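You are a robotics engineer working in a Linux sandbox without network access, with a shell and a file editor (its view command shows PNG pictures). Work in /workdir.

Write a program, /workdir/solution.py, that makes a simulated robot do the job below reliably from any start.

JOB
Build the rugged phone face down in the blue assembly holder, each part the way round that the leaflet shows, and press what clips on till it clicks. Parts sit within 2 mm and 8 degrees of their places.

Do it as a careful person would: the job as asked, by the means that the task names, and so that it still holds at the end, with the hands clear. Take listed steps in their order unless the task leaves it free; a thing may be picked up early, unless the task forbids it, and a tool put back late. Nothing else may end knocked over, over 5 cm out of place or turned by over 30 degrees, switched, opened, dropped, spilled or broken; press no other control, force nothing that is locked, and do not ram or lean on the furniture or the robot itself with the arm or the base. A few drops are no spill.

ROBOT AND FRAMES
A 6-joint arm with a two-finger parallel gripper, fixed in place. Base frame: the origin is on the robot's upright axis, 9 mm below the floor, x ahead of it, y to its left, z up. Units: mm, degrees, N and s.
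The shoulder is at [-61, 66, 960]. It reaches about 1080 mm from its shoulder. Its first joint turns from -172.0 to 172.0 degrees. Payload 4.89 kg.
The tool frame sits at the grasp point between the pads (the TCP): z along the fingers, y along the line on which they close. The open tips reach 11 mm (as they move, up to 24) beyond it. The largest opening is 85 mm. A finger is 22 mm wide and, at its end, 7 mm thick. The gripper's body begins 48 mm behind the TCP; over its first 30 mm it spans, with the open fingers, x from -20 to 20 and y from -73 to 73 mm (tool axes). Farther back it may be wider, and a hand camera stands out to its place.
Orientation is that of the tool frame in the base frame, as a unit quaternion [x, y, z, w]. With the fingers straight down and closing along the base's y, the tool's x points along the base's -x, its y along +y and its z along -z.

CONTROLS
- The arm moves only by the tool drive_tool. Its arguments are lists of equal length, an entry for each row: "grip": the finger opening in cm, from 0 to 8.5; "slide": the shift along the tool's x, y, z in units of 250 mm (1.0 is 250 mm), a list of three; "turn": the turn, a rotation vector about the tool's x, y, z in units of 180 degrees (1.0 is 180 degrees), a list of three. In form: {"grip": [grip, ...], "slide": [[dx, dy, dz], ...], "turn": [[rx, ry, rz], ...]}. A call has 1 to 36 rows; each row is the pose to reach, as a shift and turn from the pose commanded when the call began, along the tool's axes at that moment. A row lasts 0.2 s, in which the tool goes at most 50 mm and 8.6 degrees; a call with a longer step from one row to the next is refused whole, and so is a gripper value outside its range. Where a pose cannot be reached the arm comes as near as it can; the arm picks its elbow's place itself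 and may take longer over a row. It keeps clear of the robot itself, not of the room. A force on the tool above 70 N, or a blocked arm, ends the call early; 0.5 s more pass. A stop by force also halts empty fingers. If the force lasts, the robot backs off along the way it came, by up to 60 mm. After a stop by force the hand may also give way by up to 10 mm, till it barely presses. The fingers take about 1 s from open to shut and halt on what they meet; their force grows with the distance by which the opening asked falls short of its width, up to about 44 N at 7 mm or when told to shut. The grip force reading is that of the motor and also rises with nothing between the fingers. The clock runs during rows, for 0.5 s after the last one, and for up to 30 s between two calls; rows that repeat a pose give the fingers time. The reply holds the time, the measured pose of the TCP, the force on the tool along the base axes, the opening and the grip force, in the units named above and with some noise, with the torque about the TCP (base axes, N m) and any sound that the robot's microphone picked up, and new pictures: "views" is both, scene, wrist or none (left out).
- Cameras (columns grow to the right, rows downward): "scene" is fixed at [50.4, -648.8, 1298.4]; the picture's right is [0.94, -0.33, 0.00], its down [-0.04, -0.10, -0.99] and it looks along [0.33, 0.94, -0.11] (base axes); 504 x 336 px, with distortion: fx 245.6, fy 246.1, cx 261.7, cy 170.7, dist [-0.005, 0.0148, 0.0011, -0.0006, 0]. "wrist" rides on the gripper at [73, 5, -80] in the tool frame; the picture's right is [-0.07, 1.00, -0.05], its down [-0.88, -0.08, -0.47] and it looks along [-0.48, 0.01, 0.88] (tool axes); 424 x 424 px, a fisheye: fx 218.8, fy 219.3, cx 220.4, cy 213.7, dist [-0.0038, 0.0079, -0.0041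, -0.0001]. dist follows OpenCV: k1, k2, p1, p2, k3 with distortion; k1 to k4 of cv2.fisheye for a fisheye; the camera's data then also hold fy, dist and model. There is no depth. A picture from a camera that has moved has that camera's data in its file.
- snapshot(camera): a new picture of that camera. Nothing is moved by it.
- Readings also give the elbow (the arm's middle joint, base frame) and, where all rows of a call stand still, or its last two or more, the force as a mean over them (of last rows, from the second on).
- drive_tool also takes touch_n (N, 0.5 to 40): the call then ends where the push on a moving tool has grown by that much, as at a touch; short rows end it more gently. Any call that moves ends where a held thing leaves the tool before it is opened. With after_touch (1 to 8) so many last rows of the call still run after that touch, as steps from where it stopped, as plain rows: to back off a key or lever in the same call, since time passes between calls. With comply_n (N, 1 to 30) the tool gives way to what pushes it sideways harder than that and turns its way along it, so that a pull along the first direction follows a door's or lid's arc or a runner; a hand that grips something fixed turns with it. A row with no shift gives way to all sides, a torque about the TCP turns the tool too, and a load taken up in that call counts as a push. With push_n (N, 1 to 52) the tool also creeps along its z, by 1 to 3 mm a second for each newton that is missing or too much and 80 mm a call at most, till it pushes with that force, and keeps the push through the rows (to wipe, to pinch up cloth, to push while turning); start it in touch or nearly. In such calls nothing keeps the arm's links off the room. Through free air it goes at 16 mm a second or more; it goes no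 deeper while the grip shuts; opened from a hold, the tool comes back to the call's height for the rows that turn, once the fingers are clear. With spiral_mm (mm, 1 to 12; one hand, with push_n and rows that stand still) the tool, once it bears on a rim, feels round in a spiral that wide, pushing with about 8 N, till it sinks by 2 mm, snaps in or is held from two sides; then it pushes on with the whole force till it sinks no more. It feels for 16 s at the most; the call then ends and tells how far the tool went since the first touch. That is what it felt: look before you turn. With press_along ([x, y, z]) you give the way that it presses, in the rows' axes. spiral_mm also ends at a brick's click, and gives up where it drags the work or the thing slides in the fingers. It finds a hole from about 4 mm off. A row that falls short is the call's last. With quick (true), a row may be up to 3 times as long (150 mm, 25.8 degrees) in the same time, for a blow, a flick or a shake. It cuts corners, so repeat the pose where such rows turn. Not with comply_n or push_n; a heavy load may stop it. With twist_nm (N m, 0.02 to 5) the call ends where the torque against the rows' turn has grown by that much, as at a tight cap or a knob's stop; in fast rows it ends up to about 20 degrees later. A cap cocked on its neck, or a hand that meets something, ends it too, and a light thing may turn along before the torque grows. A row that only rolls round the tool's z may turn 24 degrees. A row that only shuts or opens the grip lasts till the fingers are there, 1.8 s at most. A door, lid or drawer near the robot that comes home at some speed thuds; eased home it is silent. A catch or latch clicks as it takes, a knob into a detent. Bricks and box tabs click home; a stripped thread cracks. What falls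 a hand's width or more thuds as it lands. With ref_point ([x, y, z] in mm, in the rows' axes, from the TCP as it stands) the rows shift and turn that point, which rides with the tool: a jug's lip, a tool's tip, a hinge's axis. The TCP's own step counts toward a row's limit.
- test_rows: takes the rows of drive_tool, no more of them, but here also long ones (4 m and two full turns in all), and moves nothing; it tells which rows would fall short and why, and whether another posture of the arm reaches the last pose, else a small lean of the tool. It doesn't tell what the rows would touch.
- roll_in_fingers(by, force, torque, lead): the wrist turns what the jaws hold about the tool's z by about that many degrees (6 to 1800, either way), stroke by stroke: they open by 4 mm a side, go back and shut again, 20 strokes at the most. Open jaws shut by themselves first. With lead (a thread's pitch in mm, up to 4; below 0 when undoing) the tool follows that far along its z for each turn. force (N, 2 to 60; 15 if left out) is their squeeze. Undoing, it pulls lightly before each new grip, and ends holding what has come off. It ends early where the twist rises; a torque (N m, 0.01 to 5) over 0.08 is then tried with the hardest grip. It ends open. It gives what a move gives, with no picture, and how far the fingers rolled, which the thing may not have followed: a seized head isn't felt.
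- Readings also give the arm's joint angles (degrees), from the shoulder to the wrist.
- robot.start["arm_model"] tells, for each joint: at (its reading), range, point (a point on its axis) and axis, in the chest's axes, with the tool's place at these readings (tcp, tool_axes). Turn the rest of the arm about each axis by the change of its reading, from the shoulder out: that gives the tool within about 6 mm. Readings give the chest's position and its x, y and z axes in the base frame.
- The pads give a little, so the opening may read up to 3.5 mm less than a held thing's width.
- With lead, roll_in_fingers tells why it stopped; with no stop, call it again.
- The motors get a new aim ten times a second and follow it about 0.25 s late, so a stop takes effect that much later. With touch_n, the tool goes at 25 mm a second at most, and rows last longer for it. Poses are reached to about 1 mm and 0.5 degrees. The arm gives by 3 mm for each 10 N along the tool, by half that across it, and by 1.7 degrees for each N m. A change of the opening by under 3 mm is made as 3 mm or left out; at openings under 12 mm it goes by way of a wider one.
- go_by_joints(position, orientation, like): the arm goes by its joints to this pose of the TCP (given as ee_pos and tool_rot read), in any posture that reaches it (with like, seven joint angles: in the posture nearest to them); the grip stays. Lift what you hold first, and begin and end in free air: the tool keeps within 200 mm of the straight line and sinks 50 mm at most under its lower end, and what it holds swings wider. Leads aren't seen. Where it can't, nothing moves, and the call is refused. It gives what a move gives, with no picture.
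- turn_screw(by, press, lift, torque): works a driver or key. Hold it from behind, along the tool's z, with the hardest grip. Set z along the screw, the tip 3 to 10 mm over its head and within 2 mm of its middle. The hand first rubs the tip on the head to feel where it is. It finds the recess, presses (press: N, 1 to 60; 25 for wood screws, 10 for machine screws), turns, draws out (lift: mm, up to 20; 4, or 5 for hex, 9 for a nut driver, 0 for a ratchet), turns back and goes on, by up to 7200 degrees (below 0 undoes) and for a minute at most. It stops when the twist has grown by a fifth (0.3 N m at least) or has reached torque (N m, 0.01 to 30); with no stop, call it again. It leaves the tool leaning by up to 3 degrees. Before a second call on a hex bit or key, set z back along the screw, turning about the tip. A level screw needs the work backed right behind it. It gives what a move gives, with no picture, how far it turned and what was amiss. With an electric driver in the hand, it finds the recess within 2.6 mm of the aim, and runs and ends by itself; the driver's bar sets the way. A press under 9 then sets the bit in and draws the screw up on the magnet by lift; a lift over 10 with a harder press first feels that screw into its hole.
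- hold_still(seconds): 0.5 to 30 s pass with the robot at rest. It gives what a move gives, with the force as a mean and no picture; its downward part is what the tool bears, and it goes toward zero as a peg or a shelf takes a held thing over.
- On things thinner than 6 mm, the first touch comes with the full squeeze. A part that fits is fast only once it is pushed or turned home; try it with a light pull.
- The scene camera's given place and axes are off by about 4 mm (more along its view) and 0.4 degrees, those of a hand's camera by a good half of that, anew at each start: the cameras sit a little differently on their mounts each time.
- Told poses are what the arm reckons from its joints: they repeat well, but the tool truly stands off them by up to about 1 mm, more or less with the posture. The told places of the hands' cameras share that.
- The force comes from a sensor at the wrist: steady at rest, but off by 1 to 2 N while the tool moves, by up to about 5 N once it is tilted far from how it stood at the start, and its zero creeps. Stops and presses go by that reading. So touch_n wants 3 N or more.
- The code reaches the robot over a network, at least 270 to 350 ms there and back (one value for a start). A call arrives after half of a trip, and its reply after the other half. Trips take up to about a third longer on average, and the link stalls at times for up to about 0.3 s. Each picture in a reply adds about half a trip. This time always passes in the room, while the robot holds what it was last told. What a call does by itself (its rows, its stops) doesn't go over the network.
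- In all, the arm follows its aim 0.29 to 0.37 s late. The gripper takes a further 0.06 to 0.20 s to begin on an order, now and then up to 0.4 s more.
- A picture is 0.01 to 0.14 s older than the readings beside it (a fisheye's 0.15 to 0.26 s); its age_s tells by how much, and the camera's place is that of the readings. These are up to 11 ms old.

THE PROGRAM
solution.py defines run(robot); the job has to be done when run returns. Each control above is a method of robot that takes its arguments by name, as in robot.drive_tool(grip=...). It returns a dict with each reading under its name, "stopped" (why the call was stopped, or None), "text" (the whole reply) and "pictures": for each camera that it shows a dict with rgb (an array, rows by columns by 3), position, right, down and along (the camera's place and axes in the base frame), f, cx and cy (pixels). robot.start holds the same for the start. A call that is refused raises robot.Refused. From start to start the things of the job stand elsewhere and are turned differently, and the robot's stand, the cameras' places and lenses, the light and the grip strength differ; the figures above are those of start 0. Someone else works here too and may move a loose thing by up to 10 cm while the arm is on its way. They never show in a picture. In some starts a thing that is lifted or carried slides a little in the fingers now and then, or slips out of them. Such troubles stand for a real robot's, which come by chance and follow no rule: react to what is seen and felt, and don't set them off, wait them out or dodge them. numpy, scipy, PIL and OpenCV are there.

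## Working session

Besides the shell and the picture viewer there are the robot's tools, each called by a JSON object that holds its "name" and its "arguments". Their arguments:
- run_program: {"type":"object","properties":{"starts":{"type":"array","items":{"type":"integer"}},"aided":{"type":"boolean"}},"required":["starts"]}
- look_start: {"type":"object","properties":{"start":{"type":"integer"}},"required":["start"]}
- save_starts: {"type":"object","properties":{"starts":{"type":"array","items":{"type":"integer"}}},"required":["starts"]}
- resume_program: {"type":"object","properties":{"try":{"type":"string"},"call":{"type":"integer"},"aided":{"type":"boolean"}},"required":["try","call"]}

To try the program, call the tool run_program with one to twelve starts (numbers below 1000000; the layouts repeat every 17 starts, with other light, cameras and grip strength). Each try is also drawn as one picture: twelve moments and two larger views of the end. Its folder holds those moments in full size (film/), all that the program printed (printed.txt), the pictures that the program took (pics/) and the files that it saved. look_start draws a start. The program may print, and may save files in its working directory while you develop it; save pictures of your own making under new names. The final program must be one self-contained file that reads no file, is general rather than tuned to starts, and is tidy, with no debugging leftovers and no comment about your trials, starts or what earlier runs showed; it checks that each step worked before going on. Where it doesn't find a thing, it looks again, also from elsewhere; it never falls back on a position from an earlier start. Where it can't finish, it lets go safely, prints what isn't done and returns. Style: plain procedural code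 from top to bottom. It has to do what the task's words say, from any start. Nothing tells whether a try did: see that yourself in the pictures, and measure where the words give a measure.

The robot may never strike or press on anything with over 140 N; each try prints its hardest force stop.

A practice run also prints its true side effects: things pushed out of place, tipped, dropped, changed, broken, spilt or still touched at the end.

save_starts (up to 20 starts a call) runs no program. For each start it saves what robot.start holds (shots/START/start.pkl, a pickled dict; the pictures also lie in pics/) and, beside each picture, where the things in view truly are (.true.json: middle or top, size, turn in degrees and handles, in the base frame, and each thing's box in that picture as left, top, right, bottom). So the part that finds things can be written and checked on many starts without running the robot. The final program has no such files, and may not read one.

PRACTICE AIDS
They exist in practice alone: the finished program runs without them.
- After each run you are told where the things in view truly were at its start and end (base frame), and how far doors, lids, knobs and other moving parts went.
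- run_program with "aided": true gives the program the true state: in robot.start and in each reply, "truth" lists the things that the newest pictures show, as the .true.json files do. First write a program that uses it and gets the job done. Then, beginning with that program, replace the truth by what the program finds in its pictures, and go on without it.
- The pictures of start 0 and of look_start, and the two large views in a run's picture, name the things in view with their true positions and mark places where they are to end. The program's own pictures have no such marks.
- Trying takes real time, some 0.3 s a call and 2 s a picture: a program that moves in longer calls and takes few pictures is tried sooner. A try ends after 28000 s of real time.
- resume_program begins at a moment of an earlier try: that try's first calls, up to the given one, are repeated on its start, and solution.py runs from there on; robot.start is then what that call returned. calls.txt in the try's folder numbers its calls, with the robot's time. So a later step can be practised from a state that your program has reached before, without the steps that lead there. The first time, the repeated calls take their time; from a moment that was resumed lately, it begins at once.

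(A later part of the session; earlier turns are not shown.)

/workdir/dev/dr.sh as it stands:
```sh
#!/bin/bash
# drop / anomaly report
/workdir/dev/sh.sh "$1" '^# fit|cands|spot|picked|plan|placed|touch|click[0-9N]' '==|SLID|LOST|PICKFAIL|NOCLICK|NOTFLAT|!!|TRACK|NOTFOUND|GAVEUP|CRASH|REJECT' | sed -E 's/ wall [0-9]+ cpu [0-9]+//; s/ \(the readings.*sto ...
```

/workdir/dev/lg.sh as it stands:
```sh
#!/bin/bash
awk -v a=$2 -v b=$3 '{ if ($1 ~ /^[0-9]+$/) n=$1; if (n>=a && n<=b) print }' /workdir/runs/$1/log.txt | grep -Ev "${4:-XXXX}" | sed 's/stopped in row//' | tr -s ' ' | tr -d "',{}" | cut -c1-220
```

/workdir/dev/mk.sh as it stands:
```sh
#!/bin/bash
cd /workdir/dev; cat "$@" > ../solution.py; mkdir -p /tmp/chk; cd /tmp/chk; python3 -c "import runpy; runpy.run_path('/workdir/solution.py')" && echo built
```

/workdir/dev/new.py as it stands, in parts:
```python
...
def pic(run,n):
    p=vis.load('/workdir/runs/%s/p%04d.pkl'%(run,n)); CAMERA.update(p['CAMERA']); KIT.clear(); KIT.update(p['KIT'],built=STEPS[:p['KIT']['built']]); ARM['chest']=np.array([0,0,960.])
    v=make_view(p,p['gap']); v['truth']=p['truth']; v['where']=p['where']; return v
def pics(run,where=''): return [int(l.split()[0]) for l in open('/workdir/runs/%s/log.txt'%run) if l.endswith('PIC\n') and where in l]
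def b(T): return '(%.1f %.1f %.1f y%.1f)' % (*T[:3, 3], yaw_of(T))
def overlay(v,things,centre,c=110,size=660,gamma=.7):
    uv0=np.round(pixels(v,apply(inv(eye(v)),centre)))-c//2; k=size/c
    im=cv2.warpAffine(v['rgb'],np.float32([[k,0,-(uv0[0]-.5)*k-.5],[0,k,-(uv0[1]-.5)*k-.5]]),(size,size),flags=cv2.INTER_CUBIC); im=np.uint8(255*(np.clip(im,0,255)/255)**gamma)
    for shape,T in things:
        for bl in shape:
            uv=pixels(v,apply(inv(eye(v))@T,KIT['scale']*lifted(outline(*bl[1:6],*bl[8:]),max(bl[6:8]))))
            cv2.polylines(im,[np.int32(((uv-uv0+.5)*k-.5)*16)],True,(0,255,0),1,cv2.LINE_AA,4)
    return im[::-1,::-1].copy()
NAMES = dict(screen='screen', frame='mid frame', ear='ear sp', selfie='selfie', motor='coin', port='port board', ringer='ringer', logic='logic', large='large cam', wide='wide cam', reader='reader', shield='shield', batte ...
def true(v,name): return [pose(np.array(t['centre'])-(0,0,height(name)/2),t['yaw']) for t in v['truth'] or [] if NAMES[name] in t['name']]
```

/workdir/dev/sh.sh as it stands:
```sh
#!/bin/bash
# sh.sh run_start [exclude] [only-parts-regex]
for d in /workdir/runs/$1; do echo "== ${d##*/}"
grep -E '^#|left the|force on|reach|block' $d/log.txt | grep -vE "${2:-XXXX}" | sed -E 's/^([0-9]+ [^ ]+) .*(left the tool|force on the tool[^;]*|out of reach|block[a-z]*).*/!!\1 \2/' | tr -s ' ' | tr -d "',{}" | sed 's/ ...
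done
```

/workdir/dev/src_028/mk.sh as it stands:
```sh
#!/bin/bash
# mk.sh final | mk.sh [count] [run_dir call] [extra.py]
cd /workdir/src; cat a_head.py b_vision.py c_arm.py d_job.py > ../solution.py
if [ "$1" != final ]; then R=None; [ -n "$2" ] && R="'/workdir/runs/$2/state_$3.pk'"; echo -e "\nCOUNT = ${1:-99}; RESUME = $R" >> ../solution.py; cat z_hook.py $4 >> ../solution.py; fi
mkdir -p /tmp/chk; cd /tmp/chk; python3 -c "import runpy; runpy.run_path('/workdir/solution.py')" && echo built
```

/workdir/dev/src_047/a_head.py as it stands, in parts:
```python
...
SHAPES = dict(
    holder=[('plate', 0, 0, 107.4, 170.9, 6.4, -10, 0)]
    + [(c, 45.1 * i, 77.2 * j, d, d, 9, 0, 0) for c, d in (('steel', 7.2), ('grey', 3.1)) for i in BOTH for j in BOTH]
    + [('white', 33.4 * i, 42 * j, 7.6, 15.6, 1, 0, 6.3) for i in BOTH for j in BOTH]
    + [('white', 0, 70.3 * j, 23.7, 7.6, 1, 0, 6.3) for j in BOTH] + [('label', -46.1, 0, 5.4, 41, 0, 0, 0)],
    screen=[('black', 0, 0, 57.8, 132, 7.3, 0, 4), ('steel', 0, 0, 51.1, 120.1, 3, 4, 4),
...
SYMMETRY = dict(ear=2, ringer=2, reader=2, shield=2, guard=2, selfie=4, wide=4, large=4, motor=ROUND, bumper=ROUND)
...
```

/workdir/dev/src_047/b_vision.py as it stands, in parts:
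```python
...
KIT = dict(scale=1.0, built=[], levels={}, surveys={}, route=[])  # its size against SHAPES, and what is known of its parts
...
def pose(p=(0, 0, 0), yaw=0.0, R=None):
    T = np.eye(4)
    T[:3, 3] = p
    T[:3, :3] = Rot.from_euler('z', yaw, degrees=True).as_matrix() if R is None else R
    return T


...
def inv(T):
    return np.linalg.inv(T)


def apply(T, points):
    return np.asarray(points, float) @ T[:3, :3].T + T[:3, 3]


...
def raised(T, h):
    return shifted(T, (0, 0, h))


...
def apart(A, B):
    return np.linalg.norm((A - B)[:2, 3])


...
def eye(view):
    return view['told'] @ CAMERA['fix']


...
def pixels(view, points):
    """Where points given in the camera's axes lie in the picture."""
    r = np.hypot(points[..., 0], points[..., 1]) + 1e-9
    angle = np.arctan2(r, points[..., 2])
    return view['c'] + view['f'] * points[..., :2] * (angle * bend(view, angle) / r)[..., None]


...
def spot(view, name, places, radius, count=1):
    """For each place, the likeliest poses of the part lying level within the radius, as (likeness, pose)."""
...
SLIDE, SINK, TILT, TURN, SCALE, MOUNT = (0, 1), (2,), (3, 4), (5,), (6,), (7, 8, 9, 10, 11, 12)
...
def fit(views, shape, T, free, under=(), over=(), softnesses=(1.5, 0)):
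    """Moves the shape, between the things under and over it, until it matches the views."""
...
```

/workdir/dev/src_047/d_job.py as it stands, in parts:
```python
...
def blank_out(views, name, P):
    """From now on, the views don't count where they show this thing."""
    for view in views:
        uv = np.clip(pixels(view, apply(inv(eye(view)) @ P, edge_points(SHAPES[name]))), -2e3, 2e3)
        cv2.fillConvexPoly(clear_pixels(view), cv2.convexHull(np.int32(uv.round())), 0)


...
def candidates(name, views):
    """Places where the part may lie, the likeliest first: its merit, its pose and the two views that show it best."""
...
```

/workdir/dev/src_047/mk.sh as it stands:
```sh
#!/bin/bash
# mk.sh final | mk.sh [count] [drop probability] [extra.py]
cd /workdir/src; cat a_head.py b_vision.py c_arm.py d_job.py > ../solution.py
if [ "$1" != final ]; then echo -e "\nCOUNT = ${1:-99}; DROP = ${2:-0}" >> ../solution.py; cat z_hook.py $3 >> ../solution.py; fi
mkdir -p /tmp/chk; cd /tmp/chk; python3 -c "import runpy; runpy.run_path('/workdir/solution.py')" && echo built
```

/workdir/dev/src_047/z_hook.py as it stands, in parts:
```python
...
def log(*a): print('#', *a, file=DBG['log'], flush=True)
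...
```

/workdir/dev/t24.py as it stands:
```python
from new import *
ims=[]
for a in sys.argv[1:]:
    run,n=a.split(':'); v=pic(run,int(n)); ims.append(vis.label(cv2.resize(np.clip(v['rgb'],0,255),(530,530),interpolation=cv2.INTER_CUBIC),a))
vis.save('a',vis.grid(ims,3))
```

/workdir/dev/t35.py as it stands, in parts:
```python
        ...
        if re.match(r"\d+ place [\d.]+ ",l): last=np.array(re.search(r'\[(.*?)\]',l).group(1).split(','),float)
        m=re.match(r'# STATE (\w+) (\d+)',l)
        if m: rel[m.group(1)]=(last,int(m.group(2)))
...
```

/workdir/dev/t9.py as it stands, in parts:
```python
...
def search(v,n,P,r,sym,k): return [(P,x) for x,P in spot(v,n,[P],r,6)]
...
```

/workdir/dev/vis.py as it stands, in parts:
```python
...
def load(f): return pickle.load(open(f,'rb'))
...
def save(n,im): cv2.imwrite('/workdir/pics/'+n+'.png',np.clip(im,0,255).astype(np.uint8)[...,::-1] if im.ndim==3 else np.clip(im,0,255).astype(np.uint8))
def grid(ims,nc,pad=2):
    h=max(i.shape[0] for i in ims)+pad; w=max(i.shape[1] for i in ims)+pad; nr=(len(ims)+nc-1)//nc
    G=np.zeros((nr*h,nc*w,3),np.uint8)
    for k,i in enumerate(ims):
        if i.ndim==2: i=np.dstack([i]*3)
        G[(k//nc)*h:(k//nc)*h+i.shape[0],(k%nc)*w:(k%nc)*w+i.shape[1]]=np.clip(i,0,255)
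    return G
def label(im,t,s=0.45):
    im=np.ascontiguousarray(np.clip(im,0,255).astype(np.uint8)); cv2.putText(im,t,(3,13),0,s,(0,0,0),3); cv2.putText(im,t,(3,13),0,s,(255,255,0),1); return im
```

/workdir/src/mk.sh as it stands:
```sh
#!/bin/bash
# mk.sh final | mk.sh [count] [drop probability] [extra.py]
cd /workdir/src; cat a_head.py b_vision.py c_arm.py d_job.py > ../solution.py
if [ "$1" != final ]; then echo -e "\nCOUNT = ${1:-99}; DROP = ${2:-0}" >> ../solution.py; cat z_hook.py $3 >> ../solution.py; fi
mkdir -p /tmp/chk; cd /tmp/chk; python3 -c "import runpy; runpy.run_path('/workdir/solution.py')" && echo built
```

```bash
cd /workdir && dev/dr.sh '048*' 900
```

```text
== 048_start224
!!236 drop; U.22 s.24 t.22; @256 CH .99(-34 -88 -8); U.92 s.00 t.48; @266 TRACK port(-37 -87 -5) t22/22 err1; Rs0 -8 0 c0.17; @271 DRAG; U.93 s.37 t.38; @281 TRACK port(-39 -83 -6) t18/19 err0; Rs270 -0 -4 c0.14; @286 DRAG; U.91 s.32 t.44; @296 TRACK port(-41 -83 -6) t19/19 err1; Rs0 -8 0 c0.11; @300 PICKFAIL; U.92 s.00 t.42; @310 TRACK port(-41 -83 -6) t18/19 err1; Rs270 -0 -4 c0.13; @314 PICKFAIL; U.92 s.00 t.42; @324 TRACK port(-41 -83 -6) t17/19 err1; Rs270 0 8 c0.18; @328 PICKFAIL; U.92 s.37 t.37; @338 TRACK port(-41 -82 -6) t17/19 err1; Rs0 8 0 c0.21; @347 ASIDE; U.96 s.22 t.25; @358 TRACK port(-95 250 2) t0/0 err1; port 382
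!!399 drop; U.37 s.12 t.24; @419 CH .91(-35 -88 7) .91(-35 -99 -8) .56(-28 -51 25); U.71 s.13 t.09; @429 TRACK ringer(-35 -92 -4) t0/0 err1; Rs0 8 0 c0.12; @434 DRAG; U.65 s.00 t.43; @444 TRACK ringer(-35 -90 -4) t35/31 err1; Rs90 -0 -8 c0.28; @449 DRAG; U.70 s.26 t.59; @459 TRACK ringer(-35 -90 -4) t35/31 err1; Rs90 0 8 c0.25; @464 DRAG; U.66 s.12 t.53; @474 TRACK ringer(-35 -90 -4) t36/32 err1; Rs90 0 8 c0.30; @479 DRAG; U.66 s.26 t.59; @489 TRACK ringer(-34 -91 -3) t39/34 err0; Rs90 0 8 c0.28; @498 ASIDE; U.82 s.16 t.18; @508 TRACK ringer(-96 250 2) t0/0 err1; RUB .8; ringer 532
@544 ASIDE; !!553 drop; U.00; U.74; @585 TRACK logic(10 59 -3) t15/15 err0; Rs270 0 8 c0.10; @591 PICKFAIL; U.74; @601 TRACK logic(10 59 -2) t15/15 err0; Rs180 -12 0 c0.17; @607 PICKFAIL; U.74; @617 TRACK logic(13 60 -3) t15/15 err0; Rs194 5 1 c0.18; @626 ASIDE; U.75; @636 TRACK logic(-96 251 2) t0/0 err1; logic 659
board(-.18 -.07 0 y-.2); @777 REJECT; @807 REJECT; @837 REJECT; U.91 s.29 t.82; @847 TRACK shield(57 -237 3) t0/0 err1; Rs0 0 0 c0.02; !!853 retrieve/put_aside/carry/travel left the tool; @855 ASIDE; U.89 s.00 t.81; @865 TRACK shield(-92 239 3) t0/0 err1; @867 REJECT; Rs0 4 0 c0.03; @876 ASIDE; U.91 s.00 t.83; @886 TRACK shield(-96 250 3) t0/0 err1; shield 916
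board(-.17 -.53 0 y-.1); !!956 drop; U.05; sz d0.03; U.00; sz d0.00; U.44; sz d0.00; U.44; sz d0.51; U.00; sz d0.00; U.00; sz d0.00; U.33; sz d0.30; @1066 TRACK FALSE link upside down(54 52 22); GAVEUP; link 1066
!!1093 drop; U.01; U.83; @1125 TRACK shell(-52 91 -10) t0/0 err1; Rs270 -0 -32 c0.47; @1128 PICKFAIL; U.83; @1138 TRACK shell(-52 91 -10) t0/0 err1; Rs270 0 32 c0.64; @1141 PICKFAIL; U.82; @1151 TRACK shell(-52 91 -10) t0/0 err1; Rs270 -0 -32 c0.68; @1154 PICKFAIL; U.83; @1164 TRACK shell(-52 91 -10) t0/0 err1; Rs270 0 16 c0.68; @1167 PICKFAIL; U.83; @1177 TRACK shell(-52 91 -10) t0/0 err1; Rs270 0 0 c0.70; @1180 PICKFAIL; U.82; @1190 TRACK shell(-52 91 -10) t0/0 err1; Rs270 -0 -16 c0.72; @1193 PICKFAIL; U.83; @1203 TRACK shell(-52 91 -10) t0/0 err1; Rs270 0 32 c0.85; @1208 PICKFAIL; U.82; @1218 TRACK shell(-52 92 -10) t0/0 err1; Rs270 0 16 c0.86; @1221 PICKFAIL; U.82; @1231 TRACK shell(-52 92 -10) t0/0 err1; Rs270 -0 -32 c0.87; @1234 PICKFAIL; U.82; @1244 TRACK shell(-52 92 -10) t0/0 err1; Rs270 0 0 c0.89; @1247 PICKFAIL; U.82; @1257 TRACK shell(-52 91 -10) t0/0 err1; Rs270 -0 -16 c0.93
== 048_start225
!!278 dropA; @280 ASIDE; @282 REJECT; U.00; U.75; @312 TRACK logic(-82 266 -0) t14/14 err1; Rs90 -0 -8 c0.03; @316 PICKFAIL; U.12; U.81; @346 TRACK logic(-61 220 -4) t0/0 err1; Rs90 0 0 c0.01; @355 ASIDE; U.71; @365 TRACK logic(-136 225 3) t1/0 err1; logic 388
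board(-.28 .19 0 y-.2); !!438 drop; U.37 s.20 t.29; @458 CH .97(20 -91 -8) .58(38 19 -5) .52(-46 -1 19); U.82 s.12 t.32; @468 TRACK wide(20 -91 -10) t0/0 err1; Rs0 -8 0 c0.07; @473 DRAG; U.88 s.00 t.37; @483 TRACK wide(24 -82 -10) t0/0 err1; Rs180 4 -0 c0.03; @492 ASIDE; U.86 s.10 t.09; @502 TRACK wide(-136 225 3) t0/0 err2; wide 528
!!711 drop; U.07; U.82; @743 TRACK shell(-24 26 9) t13/12 err1; Rs270 0 0 c0.09; @754 ASIDE; U.84; @764 TRACK shell(-136 225 -4) t0/0 err1; Rs270 0 0 c0.04; @773 ASIDE; U.84; @783 TRACK shell(-136 225 -4) t0/0 err2; Rs270 -0 -16 c0.06; @792 ASIDE; U.85; @802 TRACK shell(-136 225 -4) t0/0 err1; Rs270 0 16 c0.06; @811 ASIDE; U.84; @821 TRACK shell(-137 226 -4) t0/0 err1; Rs270 -0 -33 c0.08; @830 ASIDE; U.85; @840 TRACK shell(-136 225 -4) t0/0 err2; Rs270 0 33 c0.09; @849 ASIDE; U.85; @859 TRACK shell(-136 225 -4) t0/0 err1; Rs270 0 0 c0.24; @868 ASIDE; U.85; @878 TRACK shell(-136 225 -4) t0/0 err2; Rs270 -0 -16 c0.26; @888 ASIDE; U.85; @898 TRACK shell(-136 225 -5) t0/0 err2; Rs270 0 16 c0.26; @907 ASIDE; U.84; @917 TRACK shell(-136 225 -4) t0/0 err1; Rs270 -0 -33 c0.28; @926 ASIDE; U.84; @936 TRACK shell(-136 226 -4) t0/0 err1; Rs270 0 33 c0.30; @945 ASIDE; U.86; @955 TRACK shell(-136 225
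== 048_start226
!!86 drop; U.09; U.81; @118 TRACK screen(-90 196 7) t0/0 err1; Rs270 0 16 c0.46; @128 ASIDE; U.86; @138 TRACK screen(-130 283 3) t0/0 err1; screen 161
!!169 pick left the tool; @171 PICKFAIL; U.80; @181 TRACK frame(-108 204 2) t0/0 err1; frame 208
board(-.01 -.03 0 y-.1); !!592 dropA; @594 ASIDE; @596 REJECT; U.00; sz d0.00; U.83; sz d0.69; @626 TRACK link(-80 197 -1) t3/5 err2; Rs270 1 39 c0.02; @633 PICKFAIL; U.06; sz d0.07; U.87; sz d0.74; @663 TRACK link(-39 276 -5) t6/3 err2; Rs270 l-10 1 39 c0.07; !!664 retrieve/drag_clear/travel out of reach; !!668 retrieve/drag_clear out of reach; !!669 retrieve/drag_clear out of reach; @669 DRAG; U.88; sz d0.73; @679 TRACK link(-40 276 -5) t4/3 err2; Rs270 l-12 1 39 c0.07; @688 ASIDE; U.87; sz d0.71; @698 TRACK link(-108 205 2) t4/3 err2; link(.19 .34 0 y0.5); link 734
!!794 drop; U.86 s.25 t.44; @806 TRACK guard(-9 -229 3) t0/0 err1; Rs270 0 0 c0.01; @815 ASIDE; U.93 s.06 t.47; @825 TRACK guard(-108 204 3) t0/0 err1; guard 850
== 048_start227
!!87 drop; U.00; U.87; @119 TRACK screen(-25 54 -1) t19/19 err0; Rs270 0 0 c0.16; @123 PICKFAIL; U.86; @133 TRACK screen(-25 53 -1) t19/19 err1; Rs270 0 15 c0.19; !!137 retrieve/pick left the tool; @139 PICKFAIL; U.86; @149 TRACK screen(-25 54 -1) t19/19 err0; Rs270 -0 -15 c0.20; @153 PICKFAIL; U.86; @163 TRACK screen(-25 54 -1) t19/19 err0; Rs270 0 31 c0.21; @167 PICKFAIL; U.86; @177 TRACK screen(-25 54 -1) t19/19 err0; Rs270 -0 -31 c0.22; @181 PICKFAIL; U.86; @191 TRACK screen(-25 54 -1) t19/19 err0; Rs270 0 0 c0.38; @195 PICKFAIL; U.86; @205 TRACK screen(-25 54 -1) t19/19 err0; Rs270 -0 -15 c0.40; @209 PICKFAIL; U.87; @219 TRACK screen(-25 54 -1) t19/19 err0; Rs270 0 15 c0.40; @223 PICKFAIL; U.86; @233 TRACK screen(-25 54 -1) t19/19 err0; Rs270 0 31 c0.41; !!237 retrieve/pick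 left the tool; @240 PICKFAIL; U.86; @250 TRACK screen(-23 52 1) t17/17 err1; Rs270 0 31 c0.30; @263 ASIDE; U.8
!!306 drop; U.32; U.79; @338 TRACK frame(-102 147 11) t0/0 err1; Rs270 0 0 c0.07; @347 ASIDE; U.73; @357 TRACK frame(-142 207 2) t0/0 err1; frame 381
!!427 drop; U.39 s.14 t.32; @447 CH .92(15 -73 -8); U.00 s.82 t.00; @457 TRACK side(15 -73 -10) t0/90 err1; Rs90 0 0 c0.02; @471 ASIDE; U.36 s.83 t.00; @481 TRACK side(-143 206 2) t0/90 err0; @493 TIP; U.53 s.67 t.91; @503 TRACK top(-143 206 3) t0/180 err1; @513 TIP; U.48 s.79 t.50; @523 TRACK side(-142 203 3) t0/90 err0; @533 TIP; U.85 s.00 t.12; @543 TRACK selfie(-143 206 2) t0/0 err1; selfie 563
board(-.17 -.01 0 y0.1); !!743 drop; U.34 s.23 t.29; @763 CH .78(26 -104 -8); U.90 s.09 t.15; @773 TRACK wide(26 -105 -4) t0/0 err1; Rs270 0 0 c0.08; @778 DRAG; U.92 s.08 t.17; @788 TRACK wide(32 -109 -4) t0/0 err1; Rs270 -0 -4 c0.08; @792 PICKFAIL; U.90 s.09 t.16; @802 TRACK wide(32 -109 -4) t0/0 err1; Rs90 -0 -4 c0.08; @811 ASIDE; U.87 s.14 t.13; @821 TRACK wide(-142 206 2) t0/0 err1; wide 849
board(-.33 -.05 0 y-.1); @863 REJECT; reader 918
SLID true [ .7 -.6 .7] y0 tilt 5; bumper 1129
!!1146 drop; U.19 s.23; @1166 CH .89(-76 -88 -8); U.80 s.69; @1176 TRACK bumper(-77 -88 -9) t0/0 err1; Rs180 0 0 c0.04; @1180 PICKFAIL; U.80 s.68; @1190 TRACK bumper(-77 -88 -10) t0/0 err1; Rs180 8 -0 c0.06; @1195 DRAG; U.79 s.69; @1205 TRACK bumper(-77 -88 -9) t0/0 err1; Rs180 8 -0 c0.08; @1209 PICKFAIL; U.81 s.68; @1219 TRACK bumper(-77 -88 -9) t0/0 err1; Rs90 0 8 c0.07; @1223 PICKFAIL; U.81 s.69; @1233 TRACK bumper(-77 -88 -9) t0/0 err1; Rs180 -8 0 c0.09; @1237 PICKFAIL; U.82 s.69; @1247 TRACK bumper(-76 -88 -9) t0/0 err1; Rs90 -0 -8 c0.09; @1251 PICKFAIL; U.80 s.68; @1261 TRACK bumper(-77 -88 -9) t0/0 err1; Rs270 -0 -8 c0.11; @1265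 PICKFAIL; U.81 s.69; @1275 TRACK bumper(-77 -88 -9) t0/0 err1; Rs180 8 -0 c0.17; @1280 DRAG; U.82 s.69; @1290 TRACK bumper(-77 -88 -9) t0/0 err1; Rs180 8 -0 c0.16; @1294 PICKFAIL; U.80 s.68; @1304 TRACK bumper(-77 -88 -9) t0/0 err1; Rs90 0 8 c0.17; @1308 P
== 048_start228
!!177 drop; U.42 s.28 t.29; @197 CH .97(67 -111 -8); U.42 s.64 t.83; @207 TRACK top(66 -111 -9) t0/180 err1; Rs0 8 0 c0.07; @212 DRAG; U.48 s.68 t.88; @222 TRACK top(57 -102 -10) t0/180 err1; Rs0 8 0 c0.02; @232 ASIDE; U.46 s.67 t.91; @242 TRACK top(-112 211 3) t0/180 err0; @252 TIP; U.43 s.82 t.61; @262 TRACK side(-110 208 4) t0/90 err2; @272 TIP; U.85 s.10 t.16; @282 TRACK selfie(-112 210 3) t0/0 err1; selfie 306
!!351 drop; U.19 s.19 t.23; @371 CH .99(-39 -104 -5); U.99 s.26 t.26; @381 TRACK port(-40 -108 -10) t0/0 err1; Rs0 0 0 c0.01; @390 ASIDE; U.97 s.29 t.30; @400 TRACK port(-112 211 3) t0/0 err1; port 427
!!446 drop; U.36 s.16 t.23; @466 CH .79(-28 -61 16) .46(50 -292 1); U.15 s.30 t.93; @476 TRACK? top(-35 -72 -11); Rs90 0 8 c0.04; @488 ASIDE; U.85 s.39 t.91; @498 TRACK top(-112 211 2) t0/180 err1; @508 TIP; U.49 s.72 t.52; @518 TRACK side(-108 204 2) t0/90 err1; @528 TIP; U.92 s.21 t.15; @538 TRACK ringer(-113 214 3) t0/0 err1; @540 REJECT; Rs270 0 8 c0.07; @545 DRAG; U.88 s.19 t.24; @555 TRACK ringer(-113 214 3) t0/0 err1; @557 REJECT; Rs270 0 8 c0.06; @566 ASIDE; U.93 s.16 t.18; @576 TRACK ringer(-111 212 3) t0/0 err1; ringer 602
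board(.06 .20 0 y0.3); !!663 drop; U.37 s.20 t.22; @683 CH .97(40 12 13); U.44 s.00 t.87; @693 TRACK top(40 12 9) t0/180 err1; Rs180 -4 0 c0.01; @703 ASIDE; U.25 s.55 t.86; @713 TRACK top(-112 211 3) t0/180 err1; @723 TIP; U.22 s.46 t.23; @741 CH .53(23 28 -5) .43(-27 24 13) .40(23 8 7); U.00 s.00 t.00; U.37 s.50 t.31; U.53 s.00 t.00; @789 CH .64(-45 -169 -8) .48(51 -295 -8) .45(34 -297 7); U.23 s.28 t.23; U.22 s.25 t.21; U.00 s.10 t.07; @837 CH .65(-45 -169 -8) .51(52 -295 -8) .44(34 -297 7); U.21 s.29 t.24; U.13 s.00 t.20; U.02 s.09 t.06; U.00 s.00 t.00; @923 TRACK side(-110 208 -1) t0/90 err5; Rs270 0 0 c0.06; @932 ASIDE; U.23 s.47 t.21; @950 CH .60(22 28 -2) .52(-26 24 7) .51(-55 22 1); U.00 s.00 t.00; U.00 s.00 t.00; U.00 s.00 t.00; @998 CH .66(-45 -169 -8) .52(52 -295 -8) .45(40 -219 -8); U.21 s.27 t.24; U.10 s.00 t.22; U.00 s.00 t.09; @1046 CH .64(-45 -169 -8) .52(52 -295 -8) .42(
!!1388 drop; U.79; @1400 TRACK shell(-94 112 4) t19/18 err1; Rs90 0 0 c0.21; @1411 ASIDE; U.87; @1421 TRACK shell(-111 212 -4) t0/0 err1; Rs90 0 0 c0.06; @1431 ASIDE; U.88; @1441 TRACK shell(-112 211 -4) t0/0 err1; Rs90 0 16 c0.07; @1450 ASIDE; U.88; @1460 TRACK shell(-112 211 -4) t0/0 err1; Rs90 -0 -16 c0.09; @1470 ASIDE; U.88; @1480 TRACK shell(-112 211 -4) t0/0 err1; Rs90 0 32 c0.10; @1490 ASIDE; U.87; @1500 TRACK shell(-111 211 -3) t0/0 err1; Rs90 -0 -32 c0.11; @1516 ASIDE; U.88; @1526 TRACK shell(-113 211 -4) t0/0 err1; Rs90 0 0 c0.25; @1536 ASIDE; U.88; @1546 TRACK shell(-112 211 -4) t0/0 err0; Rs90 0 16 c0.28; @1555 ASIDE; U.88; @1565 TRACK shell(-111 211 -3) t0/0 err1; Rs90 -0 -16 c0.29; @1575 ASIDE; U.87; @1585 TRACK shell(-112 211 -4) t0/0 err1; Rs90 0 32 c0.30; @1595 ASIDE; U.88; @1605 TRACK shell(-112 211 -3) t0/0 err1; Rs90 -0 -32 c0.31; @1615 ASIDE; U.87; @1625 TRACK shell(
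== 048_start229
!!230 drop; U.11 s.16 t.21; @250 CH 1.00(-36 -45 1); U.94 s.00 t.15; @260 TRACK port(-34 -47 0) t0/0 err1; Rs0 -8 0 c0.03; @264 PICKFAIL; U.95 s.26 t.20; @274 TRACK port(-34 -47 -0) t0/0 err1; Rs90 0 8 c0.06; @283 ASIDE; U.97 s.30 t.28; @293 TRACK port(-92 225 3) t0/0 err1; port 316
@326 REJECT; @354 REJECT; @382 REJECT; U.79 s.41 t.25; @392 TRACK ringer(-99 -286 2) t0/0 err1; Rs90 0 8 c0.03; @401 ASIDE; U.90 s.23 t.24; @411 TRACK ringer(-92 225 3) t0/0 err1; !!421 drop; U.28 s.63 t.21; @441 CH .96(-85 -292 10); U.19 s.14 t.27; @469 CH 1.00(-80 -300 1); U.00 s.16 t.10; @497 CH 1.00(136 -251 10) 1.00(137 -251 10) 1.00(138 -251 10); U.00 s.07 t.00; U.00 s.04 t.00; U.00 s.00 t.00; U.00 s.00 t.00; U.00 s.00 t.00; U.00 s.00 t.00; U.00 s.00 t.26; U.52 s.33 t.26; @623 TRACK side(-88 209 -8) t0/40 err8; Rs270 0 8 c0.07; @628 DRAG; U.28 s.59 t.33; @638 TRACK side(-88 210 -8) t0/37 err8; Rs270 0 8 c0.07; @647 ASIDE; U.91 s.21 t.23; @657 TRACK ringer(-91 224 3) t0/0 err2; ringer 680
board(.24 .14 0 y-.0); !!838 drop; U.17 s.22 t.21; @858 CH 1.00(33 -19 13) .61(-20 -266 -2) .57(-11 -288 -8); U.94 s.00 t.88; @868 TRACK shield(34 -19 10) t0/0 err1; Rs90 0 8 c0.03; @878 ASIDE; U.94 s.00 t.88; @888 TRACK shield(-91 225 3) t0/0 err1; shield 912
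!!923 drop; U.00; U.84; @955 TRACK battery(36 194 -0) t10/10 err2; Rs0 0 0 c0.03; @965 ASIDE; U.84; @975 TRACK battery(-91 224 3) t1/0 err2; battery 998
!!1197 drop; U.11 s.13; @1217 CH .92(-67 -103 -2); U.92 s.74; @1227 TRACK bumper(-67 -104 -5) t0/0 err1; Rs90 -0 -8 c0.02; @1236 ASIDE; U.95 s.73; @1246 TRACK bumper(-91 225 2) t0/0 err2; bumper 1273
!!1290 drop; U.24 s.27; @1310 CH .80(40 -38 10) .43(-160 -232 -5); U.75 s.66; @1320 TRACK bumper(39 -37 6) t0/49 err3; Rs270 -0 -8 c0.05; @1333 ASIDE; U.95 s.73; @1343 TRACK bumper(-92 227 2) t0/0 err2; bumper 1368
== 048_start230
!!107 drop; U.25; U.79; @139 TRACK frame(-40 125 12) t0/0 err2; Rs270 0 0 c0.16; @148 ASIDE; U.45; U.31; U.00; U.50; U.44; U.51; U.51; @256 TRACK FALSE frame(-82 192 1); GAVEUP; END
== 048_start231
!!175 drop; U.34 s.11 t.16; @195 CH .89(-17 -147 -5) .48(-58 -219 -2); U.85 s.09 t.18; @205 TRACK selfie(-17 -147 -4) t0/0 err1; Rs0 -8 0 c0.02; @214 ASIDE; U.87 s.07 t.12; @224 TRACK selfie(-45 261 3) t0/0 err1; selfie 244
!!261 drop; U.35 s.20 t.13; @281 CH .89(45 -56 1); U1.00 s.00 t.80; @291 TRACK motor(45 -57 0) t0/0 err1; Rs90 -0 -8 c0.04; @300 ASIDE; U1.00 s.23 t.65; @310 TRACK motor(-46 260 3) t0/0 err1; RUB .8; motor 331
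board(-.29 .22 0 y-.2); !!522 drop; U.29 s.00 t.24 e.21; @542 CH .66(44 -63 -2) .36(-17 -26 7) .35(38 -43 25); U.29 s.74 t.47 e.00; @552 TRACK side(44 -61 -10) t0/61 err3; Rs270 0 8 c0.17; @557 DRAG; U.98 s.00 t.77 e.00; @567 TRACK reader(44 -66 -10) t0/0 err1; Rs270 -0 -8 c0.08; @577 ASIDE; U1.01 s.33 t.70 e.38; @587 TRACK reader(-46 261 3) t0/0 err1; !!596 place/carry/travel left the tool; @598 LOST; U.01 s.05 t.07 e.05; @616 CH .48(57 64 -8) .48(-51 -230 7) .45(-51 -215 10); U.64 s.00 t.96 e.00; @626 TRACK top(57 65 -10) t0/180 err1; Rs0 -4 0 c0.02; @637 ASIDE; U.45 s.57 t.93 e.50; @647 TRACK top(-46 261 3) t0/180 err1; @657 TIP; U.25 s.86 t.29 e.44; @667 TRACK side(-45 255 3) t0/90 err1; @677 TIP; U.99 s.34 t.70 e.35; @687 TRACK reader(-45 261 3) t0/0 err1; reader 709
!!836 drop; U.86; @848 TRACK shell(-63 176 2) t0/0 err1; Rs270 0 0 c0.05; @857 ASIDE; U.87; @867 TRACK shell(-45 261 -4) t0/0 err1; Rs270 0 0 c0.05; @877 ASIDE; U.88; @887 TRACK shell(-45 261 -4) t0/0 err2; Rs270 -0 -16 c0.07; @896 ASIDE; U.88; @906 TRACK shell(-45 261 -4) t0/0 err2; Rs270 0 16 c0.07; @916 ASIDE; U.87; @926 TRACK shell(-45 261 -4) t0/0 err2; Rs270 -0 -32 c0.09; @936 ASIDE; U.86; @946 TRACK shell(-45 261 -4) t0/0 err2; Rs270 0 32 c0.11; @955 ASIDE; U.88; @965 TRACK shell(-45 261 -4) t0/0 err1; Rs270 0 0 c0.25; @977 ASIDE; U.87; @987 TRACK shell(-45 261 -4) t0/0 err1; Rs270 -0 -16 c0.27; @997 ASIDE; U.87; @1007 TRACK shell(-45 261 -4) t0/0 err2; Rs270 0 16 c0.28; @1017 ASIDE; U.87; @1027 TRACK shell(-45 261 -4) t0/0 err1; Rs270 -0 -32 c0.30; @1036 ASIDE; U.88; @1046 TRACK shell(-44 261 -4) t0/0 err1; Rs270 0 32 c0.30; @1055 ASIDE; U.88; @1065 TRACK shell(-45 261 -4) t0/0 e
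```

```bash
cd /workdir
for a in "048_start224 775 777" "048_start224 805 807" "048_start224 865 867" "048_start229 324 326" "048_start229 352 354" "048_start227 861 863" "048_start228 538 540"; do dev/lg.sh $a '^[0-9]|sz|fit5' | tr '\n' ' ' | cut -c1-400; echo; done; cd dev; python3 t24.py 048_start224:777 048_start229:326 048_start227:863 048_start228:540 048_start230:150 048_start224:960
```

```text
# spot 0.97 # fit1(-0.18 -0.58 0.00 y1.6) q0.74 # fit3(0.02 -0.40 -0.00 y0.0) q0.80 # fit1(-0.03 0.21 0.00 y0.0) q0.74 # fit1(0.09 0.36 0.00 y0.0) q0.39 # @777 REJECT 

# spot 0.97 # fit1(0.03 -0.03 0.00 y1.4) q0.76 # fit3(-0.04 -0.25 -0.17 y-0.0) q0.85 # fit1(0.05 0.04 0.00 y-0.0) q0.76 # fit1(0.09 0.18 0.00 y-0.0) q0.39 # @807 REJECT 

# fit1(-0.35 -0.02 0.00 y2.4) q0.59 # fit1(-0.28 -3.23 0.00 y-9.6) q0.18 # fit1(-0.89 -5.60 0.00 y-36.9) q0.29 # fit1(1.59 4.69 0.00 y-22.7) q0.27 # fit1(-4.78 1.70 0.00 y-8.6) q0.14 # fit1(0.26 -0.22 0.00 y-2.6) q0.66 # fit1(2.22 -1.23 0.00 y5.2) q0.41 # fit1(1.43 -0.71 0.00 y-6.4) q0.32 # fit1(-2.10 -1.20 0.00 y-13.3) q0.26 # fit1(-4.14 4.79 0.00 y-37.3) q0.32 # fit1(-0.38 0.11 0.00 y2.6) q0.58 

# spot -0.90 # @326 REJECT 

# spot 0.15 # @354 REJECT 

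# spot 0.97 # fit1(0.23 0.38 0.00 y-2.5) q0.95 # fit3(0.02 0.12 -0.49 y0.0) q0.96 # fit1(-0.01 -0.03 0.00 y0.0) q0.95 # fit1(0.31 1.01 0.00 y0.0) q0.40 # @863 REJECT 

# fit1(0.14 0.05 0.00 y0.3) q0.88 # fit1(-1.18 2.70 0.00 y29.0) q0.89 # fit1(1.08 2.74 0.00 y-16.0) q0.89 # fit1(2.79 -1.46 0.00 y26.6) q0.35 # fit1(3.12 2.25 0.00 y-15.5) q0.40 # fit1(3.24 0.30 0.00 y2.7) q0.53 # fit1(-1.69 -0.56 0.00 y28.8) q0.34 # fit1(-1.64 0.85 0.00 y-16.3) q0.33 # fit1(3.12 1.39 0.00 y29.4) q0.15 # fit1(3.24 -1.06 0.00 y-8.9) q0.14 # fit1(0.37 -0.77 0.00 y-2.5) q0.21 # fit1(
```

View /workdir/pics/a.png

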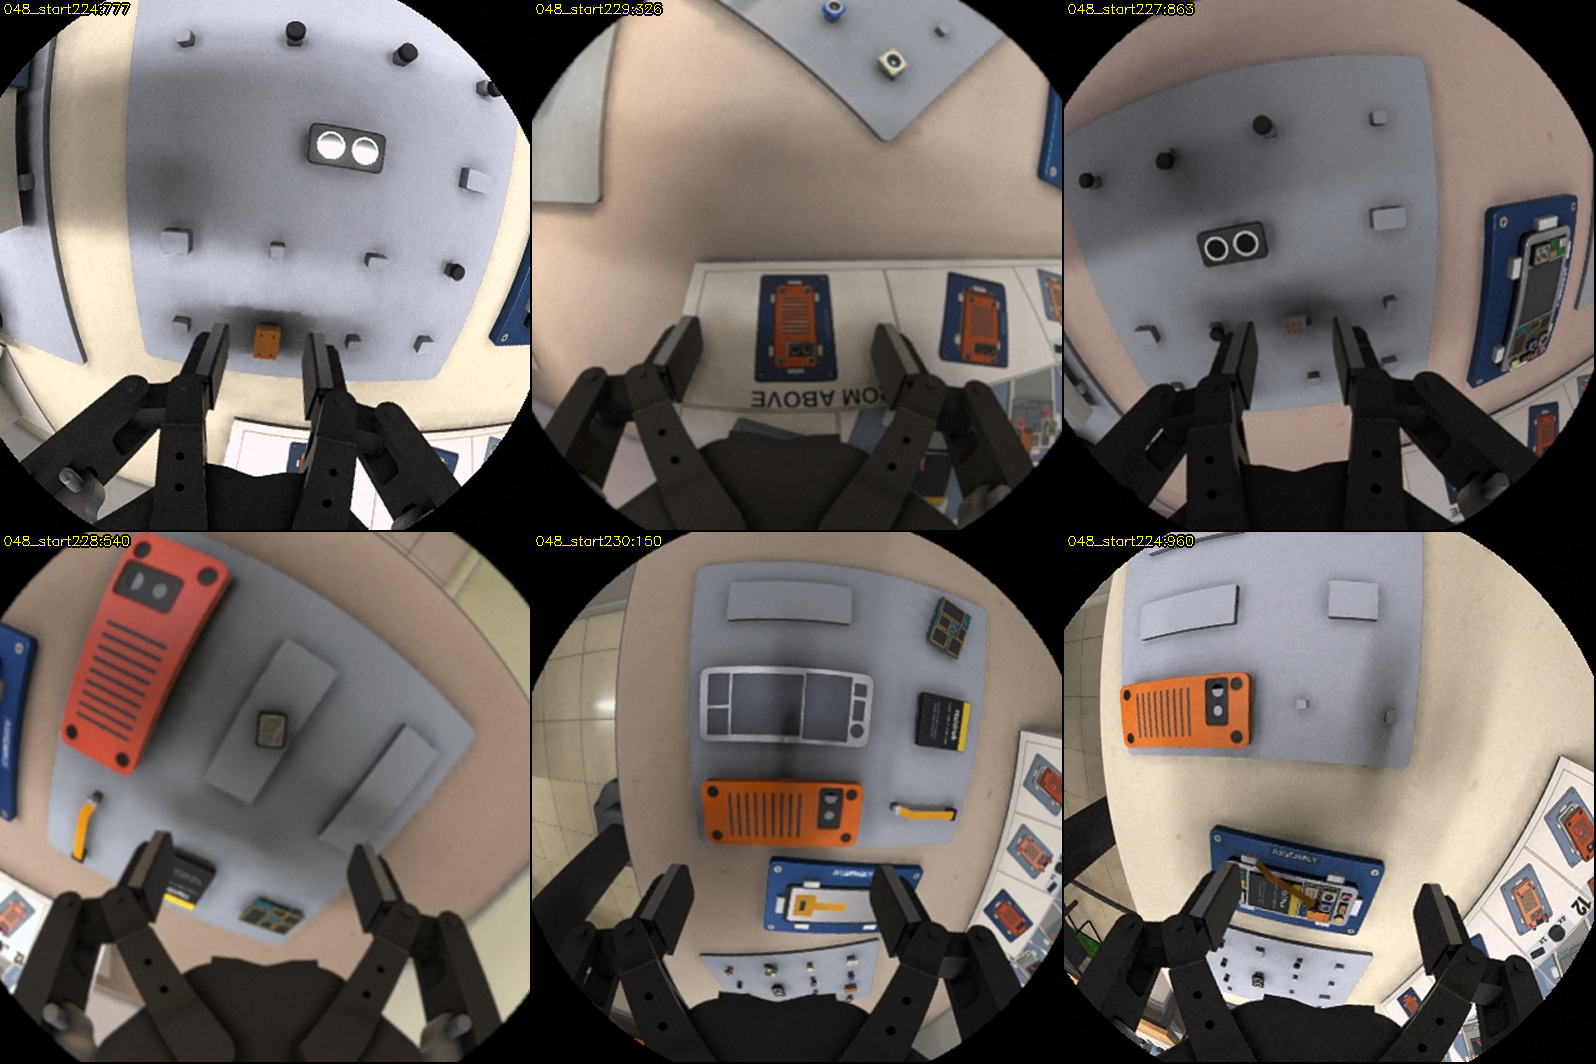

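```bash
cd /workdir && dev/lg.sh 048_start229 316 384 '^[0-9]|sz|fit5' | tr '\n' ' ' | cut -c1-900; echo;  dev/lg.sh 048_start228 539 540; dev/lg.sh 048_start224 866 867; dev/lg.sh 048_start230 157 158; cd dev; cat > t50.py <<'P'
from new import *
run='048_start229'; ns=[n for n in pics(run,'survey') if 326<n<346]; print(ns)
views=[pic(run,n) for n in ns]
blank_out(views,'holder',KIT['holder'])
T=[t for v in views for t in true(v,'ringer')][0]; print(b(T), b(KIT['holder']))
for v in views: print(np.round((eye(v)-KIT['holder'])[:3,3]), '%.0f'%apart(eye(v),T), ['%.2f'%s for s,P in spot(v,'ringer',[T],6)])
for m,P,_ in candidates('ringer',views): print('%.2f'%m,np.round((P-KIT['holder'])[:3,3]))
P
python3 t50.py
```

```text
# STATE port 316 wall 653 cpu 141 # @316 cands 0.68(132 -255 3) 0.68(133 -231 3) 0.66(140 -131 3) # spot -0.90 # @326 REJECT # @344 cands 0.59(-100 -287 3) 0.26(162 -42 3) 0.16(-85 -292 3) # spot 0.15 # @354 REJECT # @372 cands 0.57(-84 -289 3) 0.21(-241 -86 3) 0.08(-99 -286 3) # spot 0.32 # @382 REJECT 

539 retrieve/inspect/look_over/travel 1216.5 [595.1 697.7 817.6] F [0.98 -0.16 -0.73] gap 85.0 85.3 0.1 
540 retrieve/inspect/look_over PIC
# spot 0.08
# @540 REJECT
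# rescue s270 l0 at 0 8 c0.07
866 retrieve/inspect/look_over/travel 1924.7 [661.2 511.5 807.9] F [0.51 0.19 0.6] gap 85.0 85.2 0.1 
867 retrieve/inspect/look_over PIC
# spot 0.95
# fit1(0.34 0.42 0.00 y2.8) q0.59
# @867 REJECT
# rescue s0 l0 at 4 0 c0.03
157 retrieve/track_down/survey/look_down 287.7 [708.8 411.0 855.9] F [-0.2 0.2 -0.8] gap 85.0 85.2 0.0 
158 retrieve/track_down/survey/look_down PIC
# fit1(-0.89 -2.44 0.00 y2.0) q0.57
# fit5(-0.07 0.21 -0.16 y0.0) q0.57
# fit5(0.02 0.47 -0.25 y0.1) q0.47
# fit5(-0.04 0.25 -0.61 y0.1) q0.46
# fit5(-0.00 0.51 -0.03 y-0.0) q0.47
# fit5(-0.02 0.91 -0.75 y-0.0) q0.47
# sz U0.45
[328, 330, 332, 334, 336, 338, 340, 342, 344]
(666.0 -75.0 746.9 y70.0) (765.5 212.2 744.4 y-94.6)
[-109. -127.  174.] 161 ['-0.12']
[-109. -202.  175.] 86 ['-0.24']
[-109. -277.  174.] 14 ['0.77']
[ -29. -127.  174.] 175 ['-0.26']
[ -30. -202.  174.] 110 ['-0.08']
[ -29. -277.  174.] 71 ['-0.29']
[  51. -127.  175.] 219 ['-1.00']
[  51. -202.  175.] 173 ['-0.30']
[  50. -278.  174.] 150 ['-0.40']
0.59 [-100. -287.    3.]
0.26 [162. -42.   3.]
0.16 [ -85. -292.    3.]
-0.06 [  33. -204.    3.]
-0.57 [ -59. -244.    3.]
-0.67 [ -85. -185.    3.]
-1.00 [ -61. -314.    3.]
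-1.00 [ -95. -198.    3.]
```

```bash
cd /workdir/dev; cat > t51.py <<'P'
from new import *
ims=[]
for a in sys.argv[1:]:
    run,n,name,*c=a.split(':'); v=pic(run,int(n)); Ts=true(v,name)
    if not Ts: Ts=[t for k in range(int(n)-20,int(n)+20) if os.path.exists('/workdir/runs/%s/p%04d.pkl'%(run,k)) for t in true(pic(run,k),name)]
    T=min(Ts,key=lambda T:apart(T,eye(v)))
    ims.append(vis.label(overlay(v,[],raised(T,3)[:3,3],int(c[0]) if c else 60,300),a[9:]))
vis.save('a',vis.grid(ims,4))
P
python3 t51.py 048_start229:332:ringer 048_start229:330:ringer 048_start229:338:ringer 048_start229:354:ringer 048_start229:382:ringer 048_start228:540:ringer 048_start224:867:shield 048_start230:150:frame:190
```

```text
(no output)
```

View /workdir/pics/a.png

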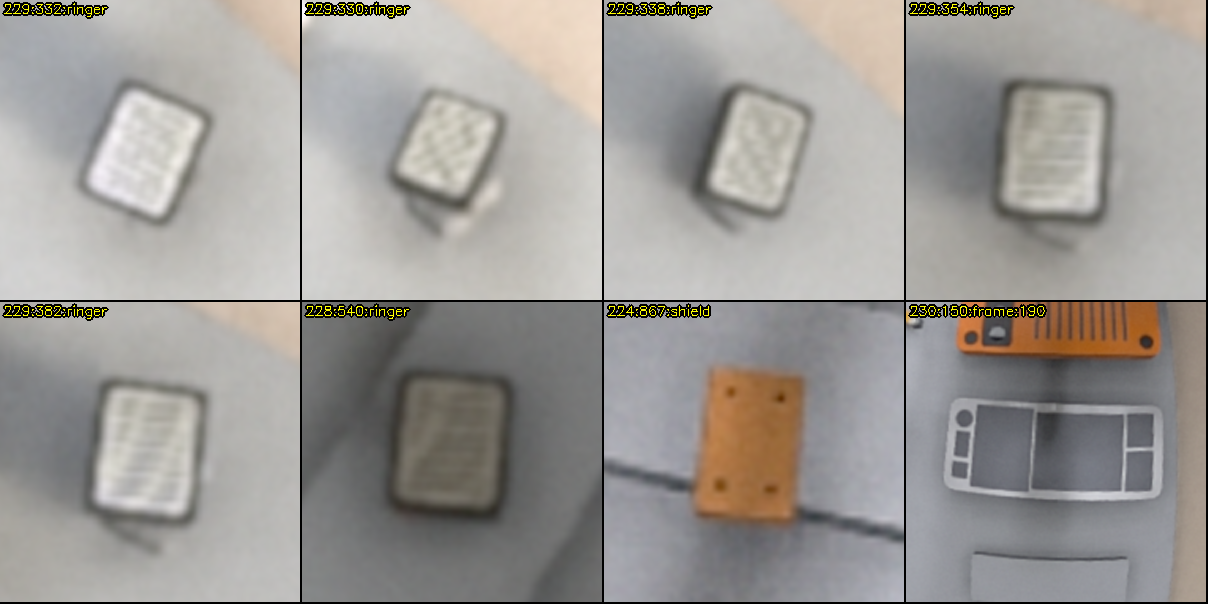

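```bash
cd /workdir/dev; cat > t52.py <<'P'
from new import *
import re,pickle
D=[]
for d in sorted(glob.glob('/workdir/runs/03[3467]_*')+glob.glob('/workdir/runs/048*')):
    run=d.split('/')[-1]; t=open(d+'/log.txt').read()
    for m in re.finditer(r'(\d+) \S*inspect\S* PIC\n# spot (-?[\d.]+)\n(.*?)# @(\d+) (plan \((.*?)\)|REJECT)',t,re.S):
        nm=re.search(r'# STATE (\w+)',t[m.end():])
        if not nm: continue
        name=nm.group(1) if int(m.group(1))>62 else 'guard'
        D.append((run,int(m.group(1)),name,float(m.group(2)),[float(q) for q in re.findall(r' q([\d.]+)',m.group(3))],m.group(6) and [float(x) for x in m.group(6).replace('y','').split()]))
pickle.dump(D,open('insp.pk','wb'))
for name in NAMES:
    e=[x for x in D if x[2]==name]
    print(name,len(e),'spot',np.sort([x[3] for x in e])[:7],np.median([x[3] for x in e]),'q',np.sort([max(x[4][:2-(name in SYMMETRY)]) for x in e if x[4]])[:4],'beside',np.sort([x[4][-2] for x in e if x[5]])[:3])
P
python3 t52.py
```

```text
screen 50 spot [0.71 0.72 0.72 0.72 0.72 0.74 0.74] 0.765 q [0.85 0.88 0.88 0.88] beside [0.88 0.89 0.9 ]
frame 45 spot [0.55 0.55 0.55 0.58 0.58 0.58 0.58] 0.62 q [0.82 0.83 0.84 0.86] beside [0.75 0.75 0.79]
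ear 47 spot [0.86 0.92 0.95 0.96 0.96 0.97 0.97] 0.98 q [0.83 0.84 0.84 0.84] beside [0.79 0.8  0.82]
selfie 50 spot [0.75 0.8  0.82 0.83 0.84 0.84 0.85] 0.885 q [0.72 0.76 0.77 0.78] beside [0.53 0.6  0.68]
motor 46 spot [0.96 0.96 0.96 0.96 0.97 0.97 0.98] 0.99 q [0.74 0.8  0.82 0.84] beside [0.49 0.52 0.55]
port 51 spot [0.71 0.85 0.9  0.92 0.94 0.94 0.94] 0.97 q [0.82 0.85 0.85 0.85] beside [0.75 0.77 0.77]
ringer 55 spot [-0.9   0.08  0.15  0.24  0.24  0.25  0.32] 0.74 q [0.77 0.77 0.77 0.8 ] beside [0.79 0.82 0.82]
logic 75 spot [-0.9   0.59  0.62  0.63  0.63  0.66  0.67] 0.75 q [0.65 0.66 0.68 0.68] beside [0.58 0.62 0.62]
large 41 spot [0.7  0.78 0.79 0.8  0.81 0.82 0.83] 0.89 q [0.75 0.77 0.8  0.81] beside [0.69 0.7  0.7 ]
wide 43 spot [0.74 0.76 0.77 0.78 0.79 0.8  0.81] 0.88 q [0.8  0.81 0.82 0.82] beside [0.72 0.77 0.78]
reader 44 spot [0.76 0.94 0.97 0.97 0.97 0.97 0.97] 0.99 q [0.88 0.89 0.92 0.93] beside [0.42 0.43 0.48]
shield 43 spot [0.89 0.9  0.92 0.92 0.92 0.92 0.93] 0.95 q [0.59 0.65 0.67 0.7 ] beside [0.42 0.42 0.46]
battery 48 spot [0.68 0.69 0.69 0.7  0.7  0.7  0.7 ] 0.78 q [0.61 0.62 0.62 0.64] beside [0.61 0.62 0.63]
link 58 spot [0.35 0.36 0.39 0.39 0.43 0.43 0.44] 0.78 q [0.21 0.39 0.44 0.46] beside [0.67 0.71 0.77]
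shell 32 spot [0.72 0.73 0.73 0.74 0.74 0.74 0.75] 0.78 q [0.84 0.85 0.85 0.86] beside [0.8  0.81 0.82]
guard 77 spot [0.72 0.72 0.73 0.75 0.75 0.76 0.77] 0.84 q [0.72 0.72 0.76 0.76] beside [0.85 0.87 0.91]
bumper 136 spot [-0.41  0.21  0.24  0.78  0.79  0.82  0.82] 0.925 q [0.35 0.41 0.82 0.84] beside [0.67 0.68 0.69]
```

```bash
cd /workdir/dev; cat > t53.py <<'P'
from new import *
import pickle
D=[x for x in pickle.load(open('insp.pk','rb')) if x[2]=='ringer' and x[3]>-.5 and os.path.exists('/workdir/runs/%s/p%04d.pkl'%x[:2])]
S=[]
for run,n,name,s,q,p in D:
    v=pic(run,n); P=pose(p[:3],p[3]) if p else true(v,'ringer')[0]
    P,_=fit([v],SHAPES['ringer'],P,SLIDE+TURN); S.append((run,n,P,s))
pickle.dump(S,open('ring.pk','wb'))
ims=[]
for run,n,P,s in sorted(S,key=lambda e:e[3])[::3]:
    v=pic(run,n); x,y=np.meshgrid(np.arange(-14,14,.2),np.arange(-12,12,.2)); uv=np.float32(pixels(v,apply(inv(eye(v))@P,np.dstack([x,y,0*x+6.2])*KIT['scale'])))
    im=cv2.remap(v['rgb'],uv,None,cv2.INTER_CUBIC); ims.append(vis.label(im,'%.2f'%s))
    print('%.2f'%s,im[:8].mean((0,1)).round(),im[40:80,40:100].mean((0,1)).round(),im[15:30,40:100].mean(1).min(0).round())
vis.save('a',vis.grid(ims,6))
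P
python3 t53.py
```

```text
0.08 [59. 59. 59.] [73. 68. 57.] [35. 33. 29.]
0.24 [57. 58. 58.] [70. 66. 57.] [33. 32. 28.]
0.47 [74. 74. 77.] [73. 69. 65.] [22. 22. 21.]
0.56 [76. 79. 81.] [79. 78. 70.] [42. 43. 39.]
0.60 [136. 138. 143.] [128. 122. 119.] [40. 38. 32.]
0.67 [116. 120. 125.] [126. 123. 118.] [46. 47. 46.]
0.69 [82. 84. 87.] [96. 93. 90.] [48. 47. 47.]
0.71 [118. 120. 125.] [146. 143. 137.] [75. 74. 73.]
0.73 [72. 72. 77.] [121. 116. 112.] [30. 25. 23.]
0.74 [102. 105. 110.] [138. 135. 131.] [48. 49. 51.]
0.76 [119. 124. 127.] [147. 143. 140.] [67. 69. 65.]
0.78 [ 95.  99. 102.] [165. 167. 160.] [41. 39. 32.]
0.80 [108. 112. 118.] [132. 129. 124.] [54. 54. 54.]
0.81 [ 95.  99. 102.] [121. 118. 114.] [57. 59. 56.]
0.81 [69. 72. 73.] [116. 115. 112.] [32. 33. 33.]
0.82 [133. 137. 142.] [173. 171. 168.] [65. 64. 63.]
0.83 [140. 144. 149.] [179. 178. 170.] [51. 47. 49.]
0.88 [86. 90. 97.] [178. 172. 169.] [44. 46. 48.]
```

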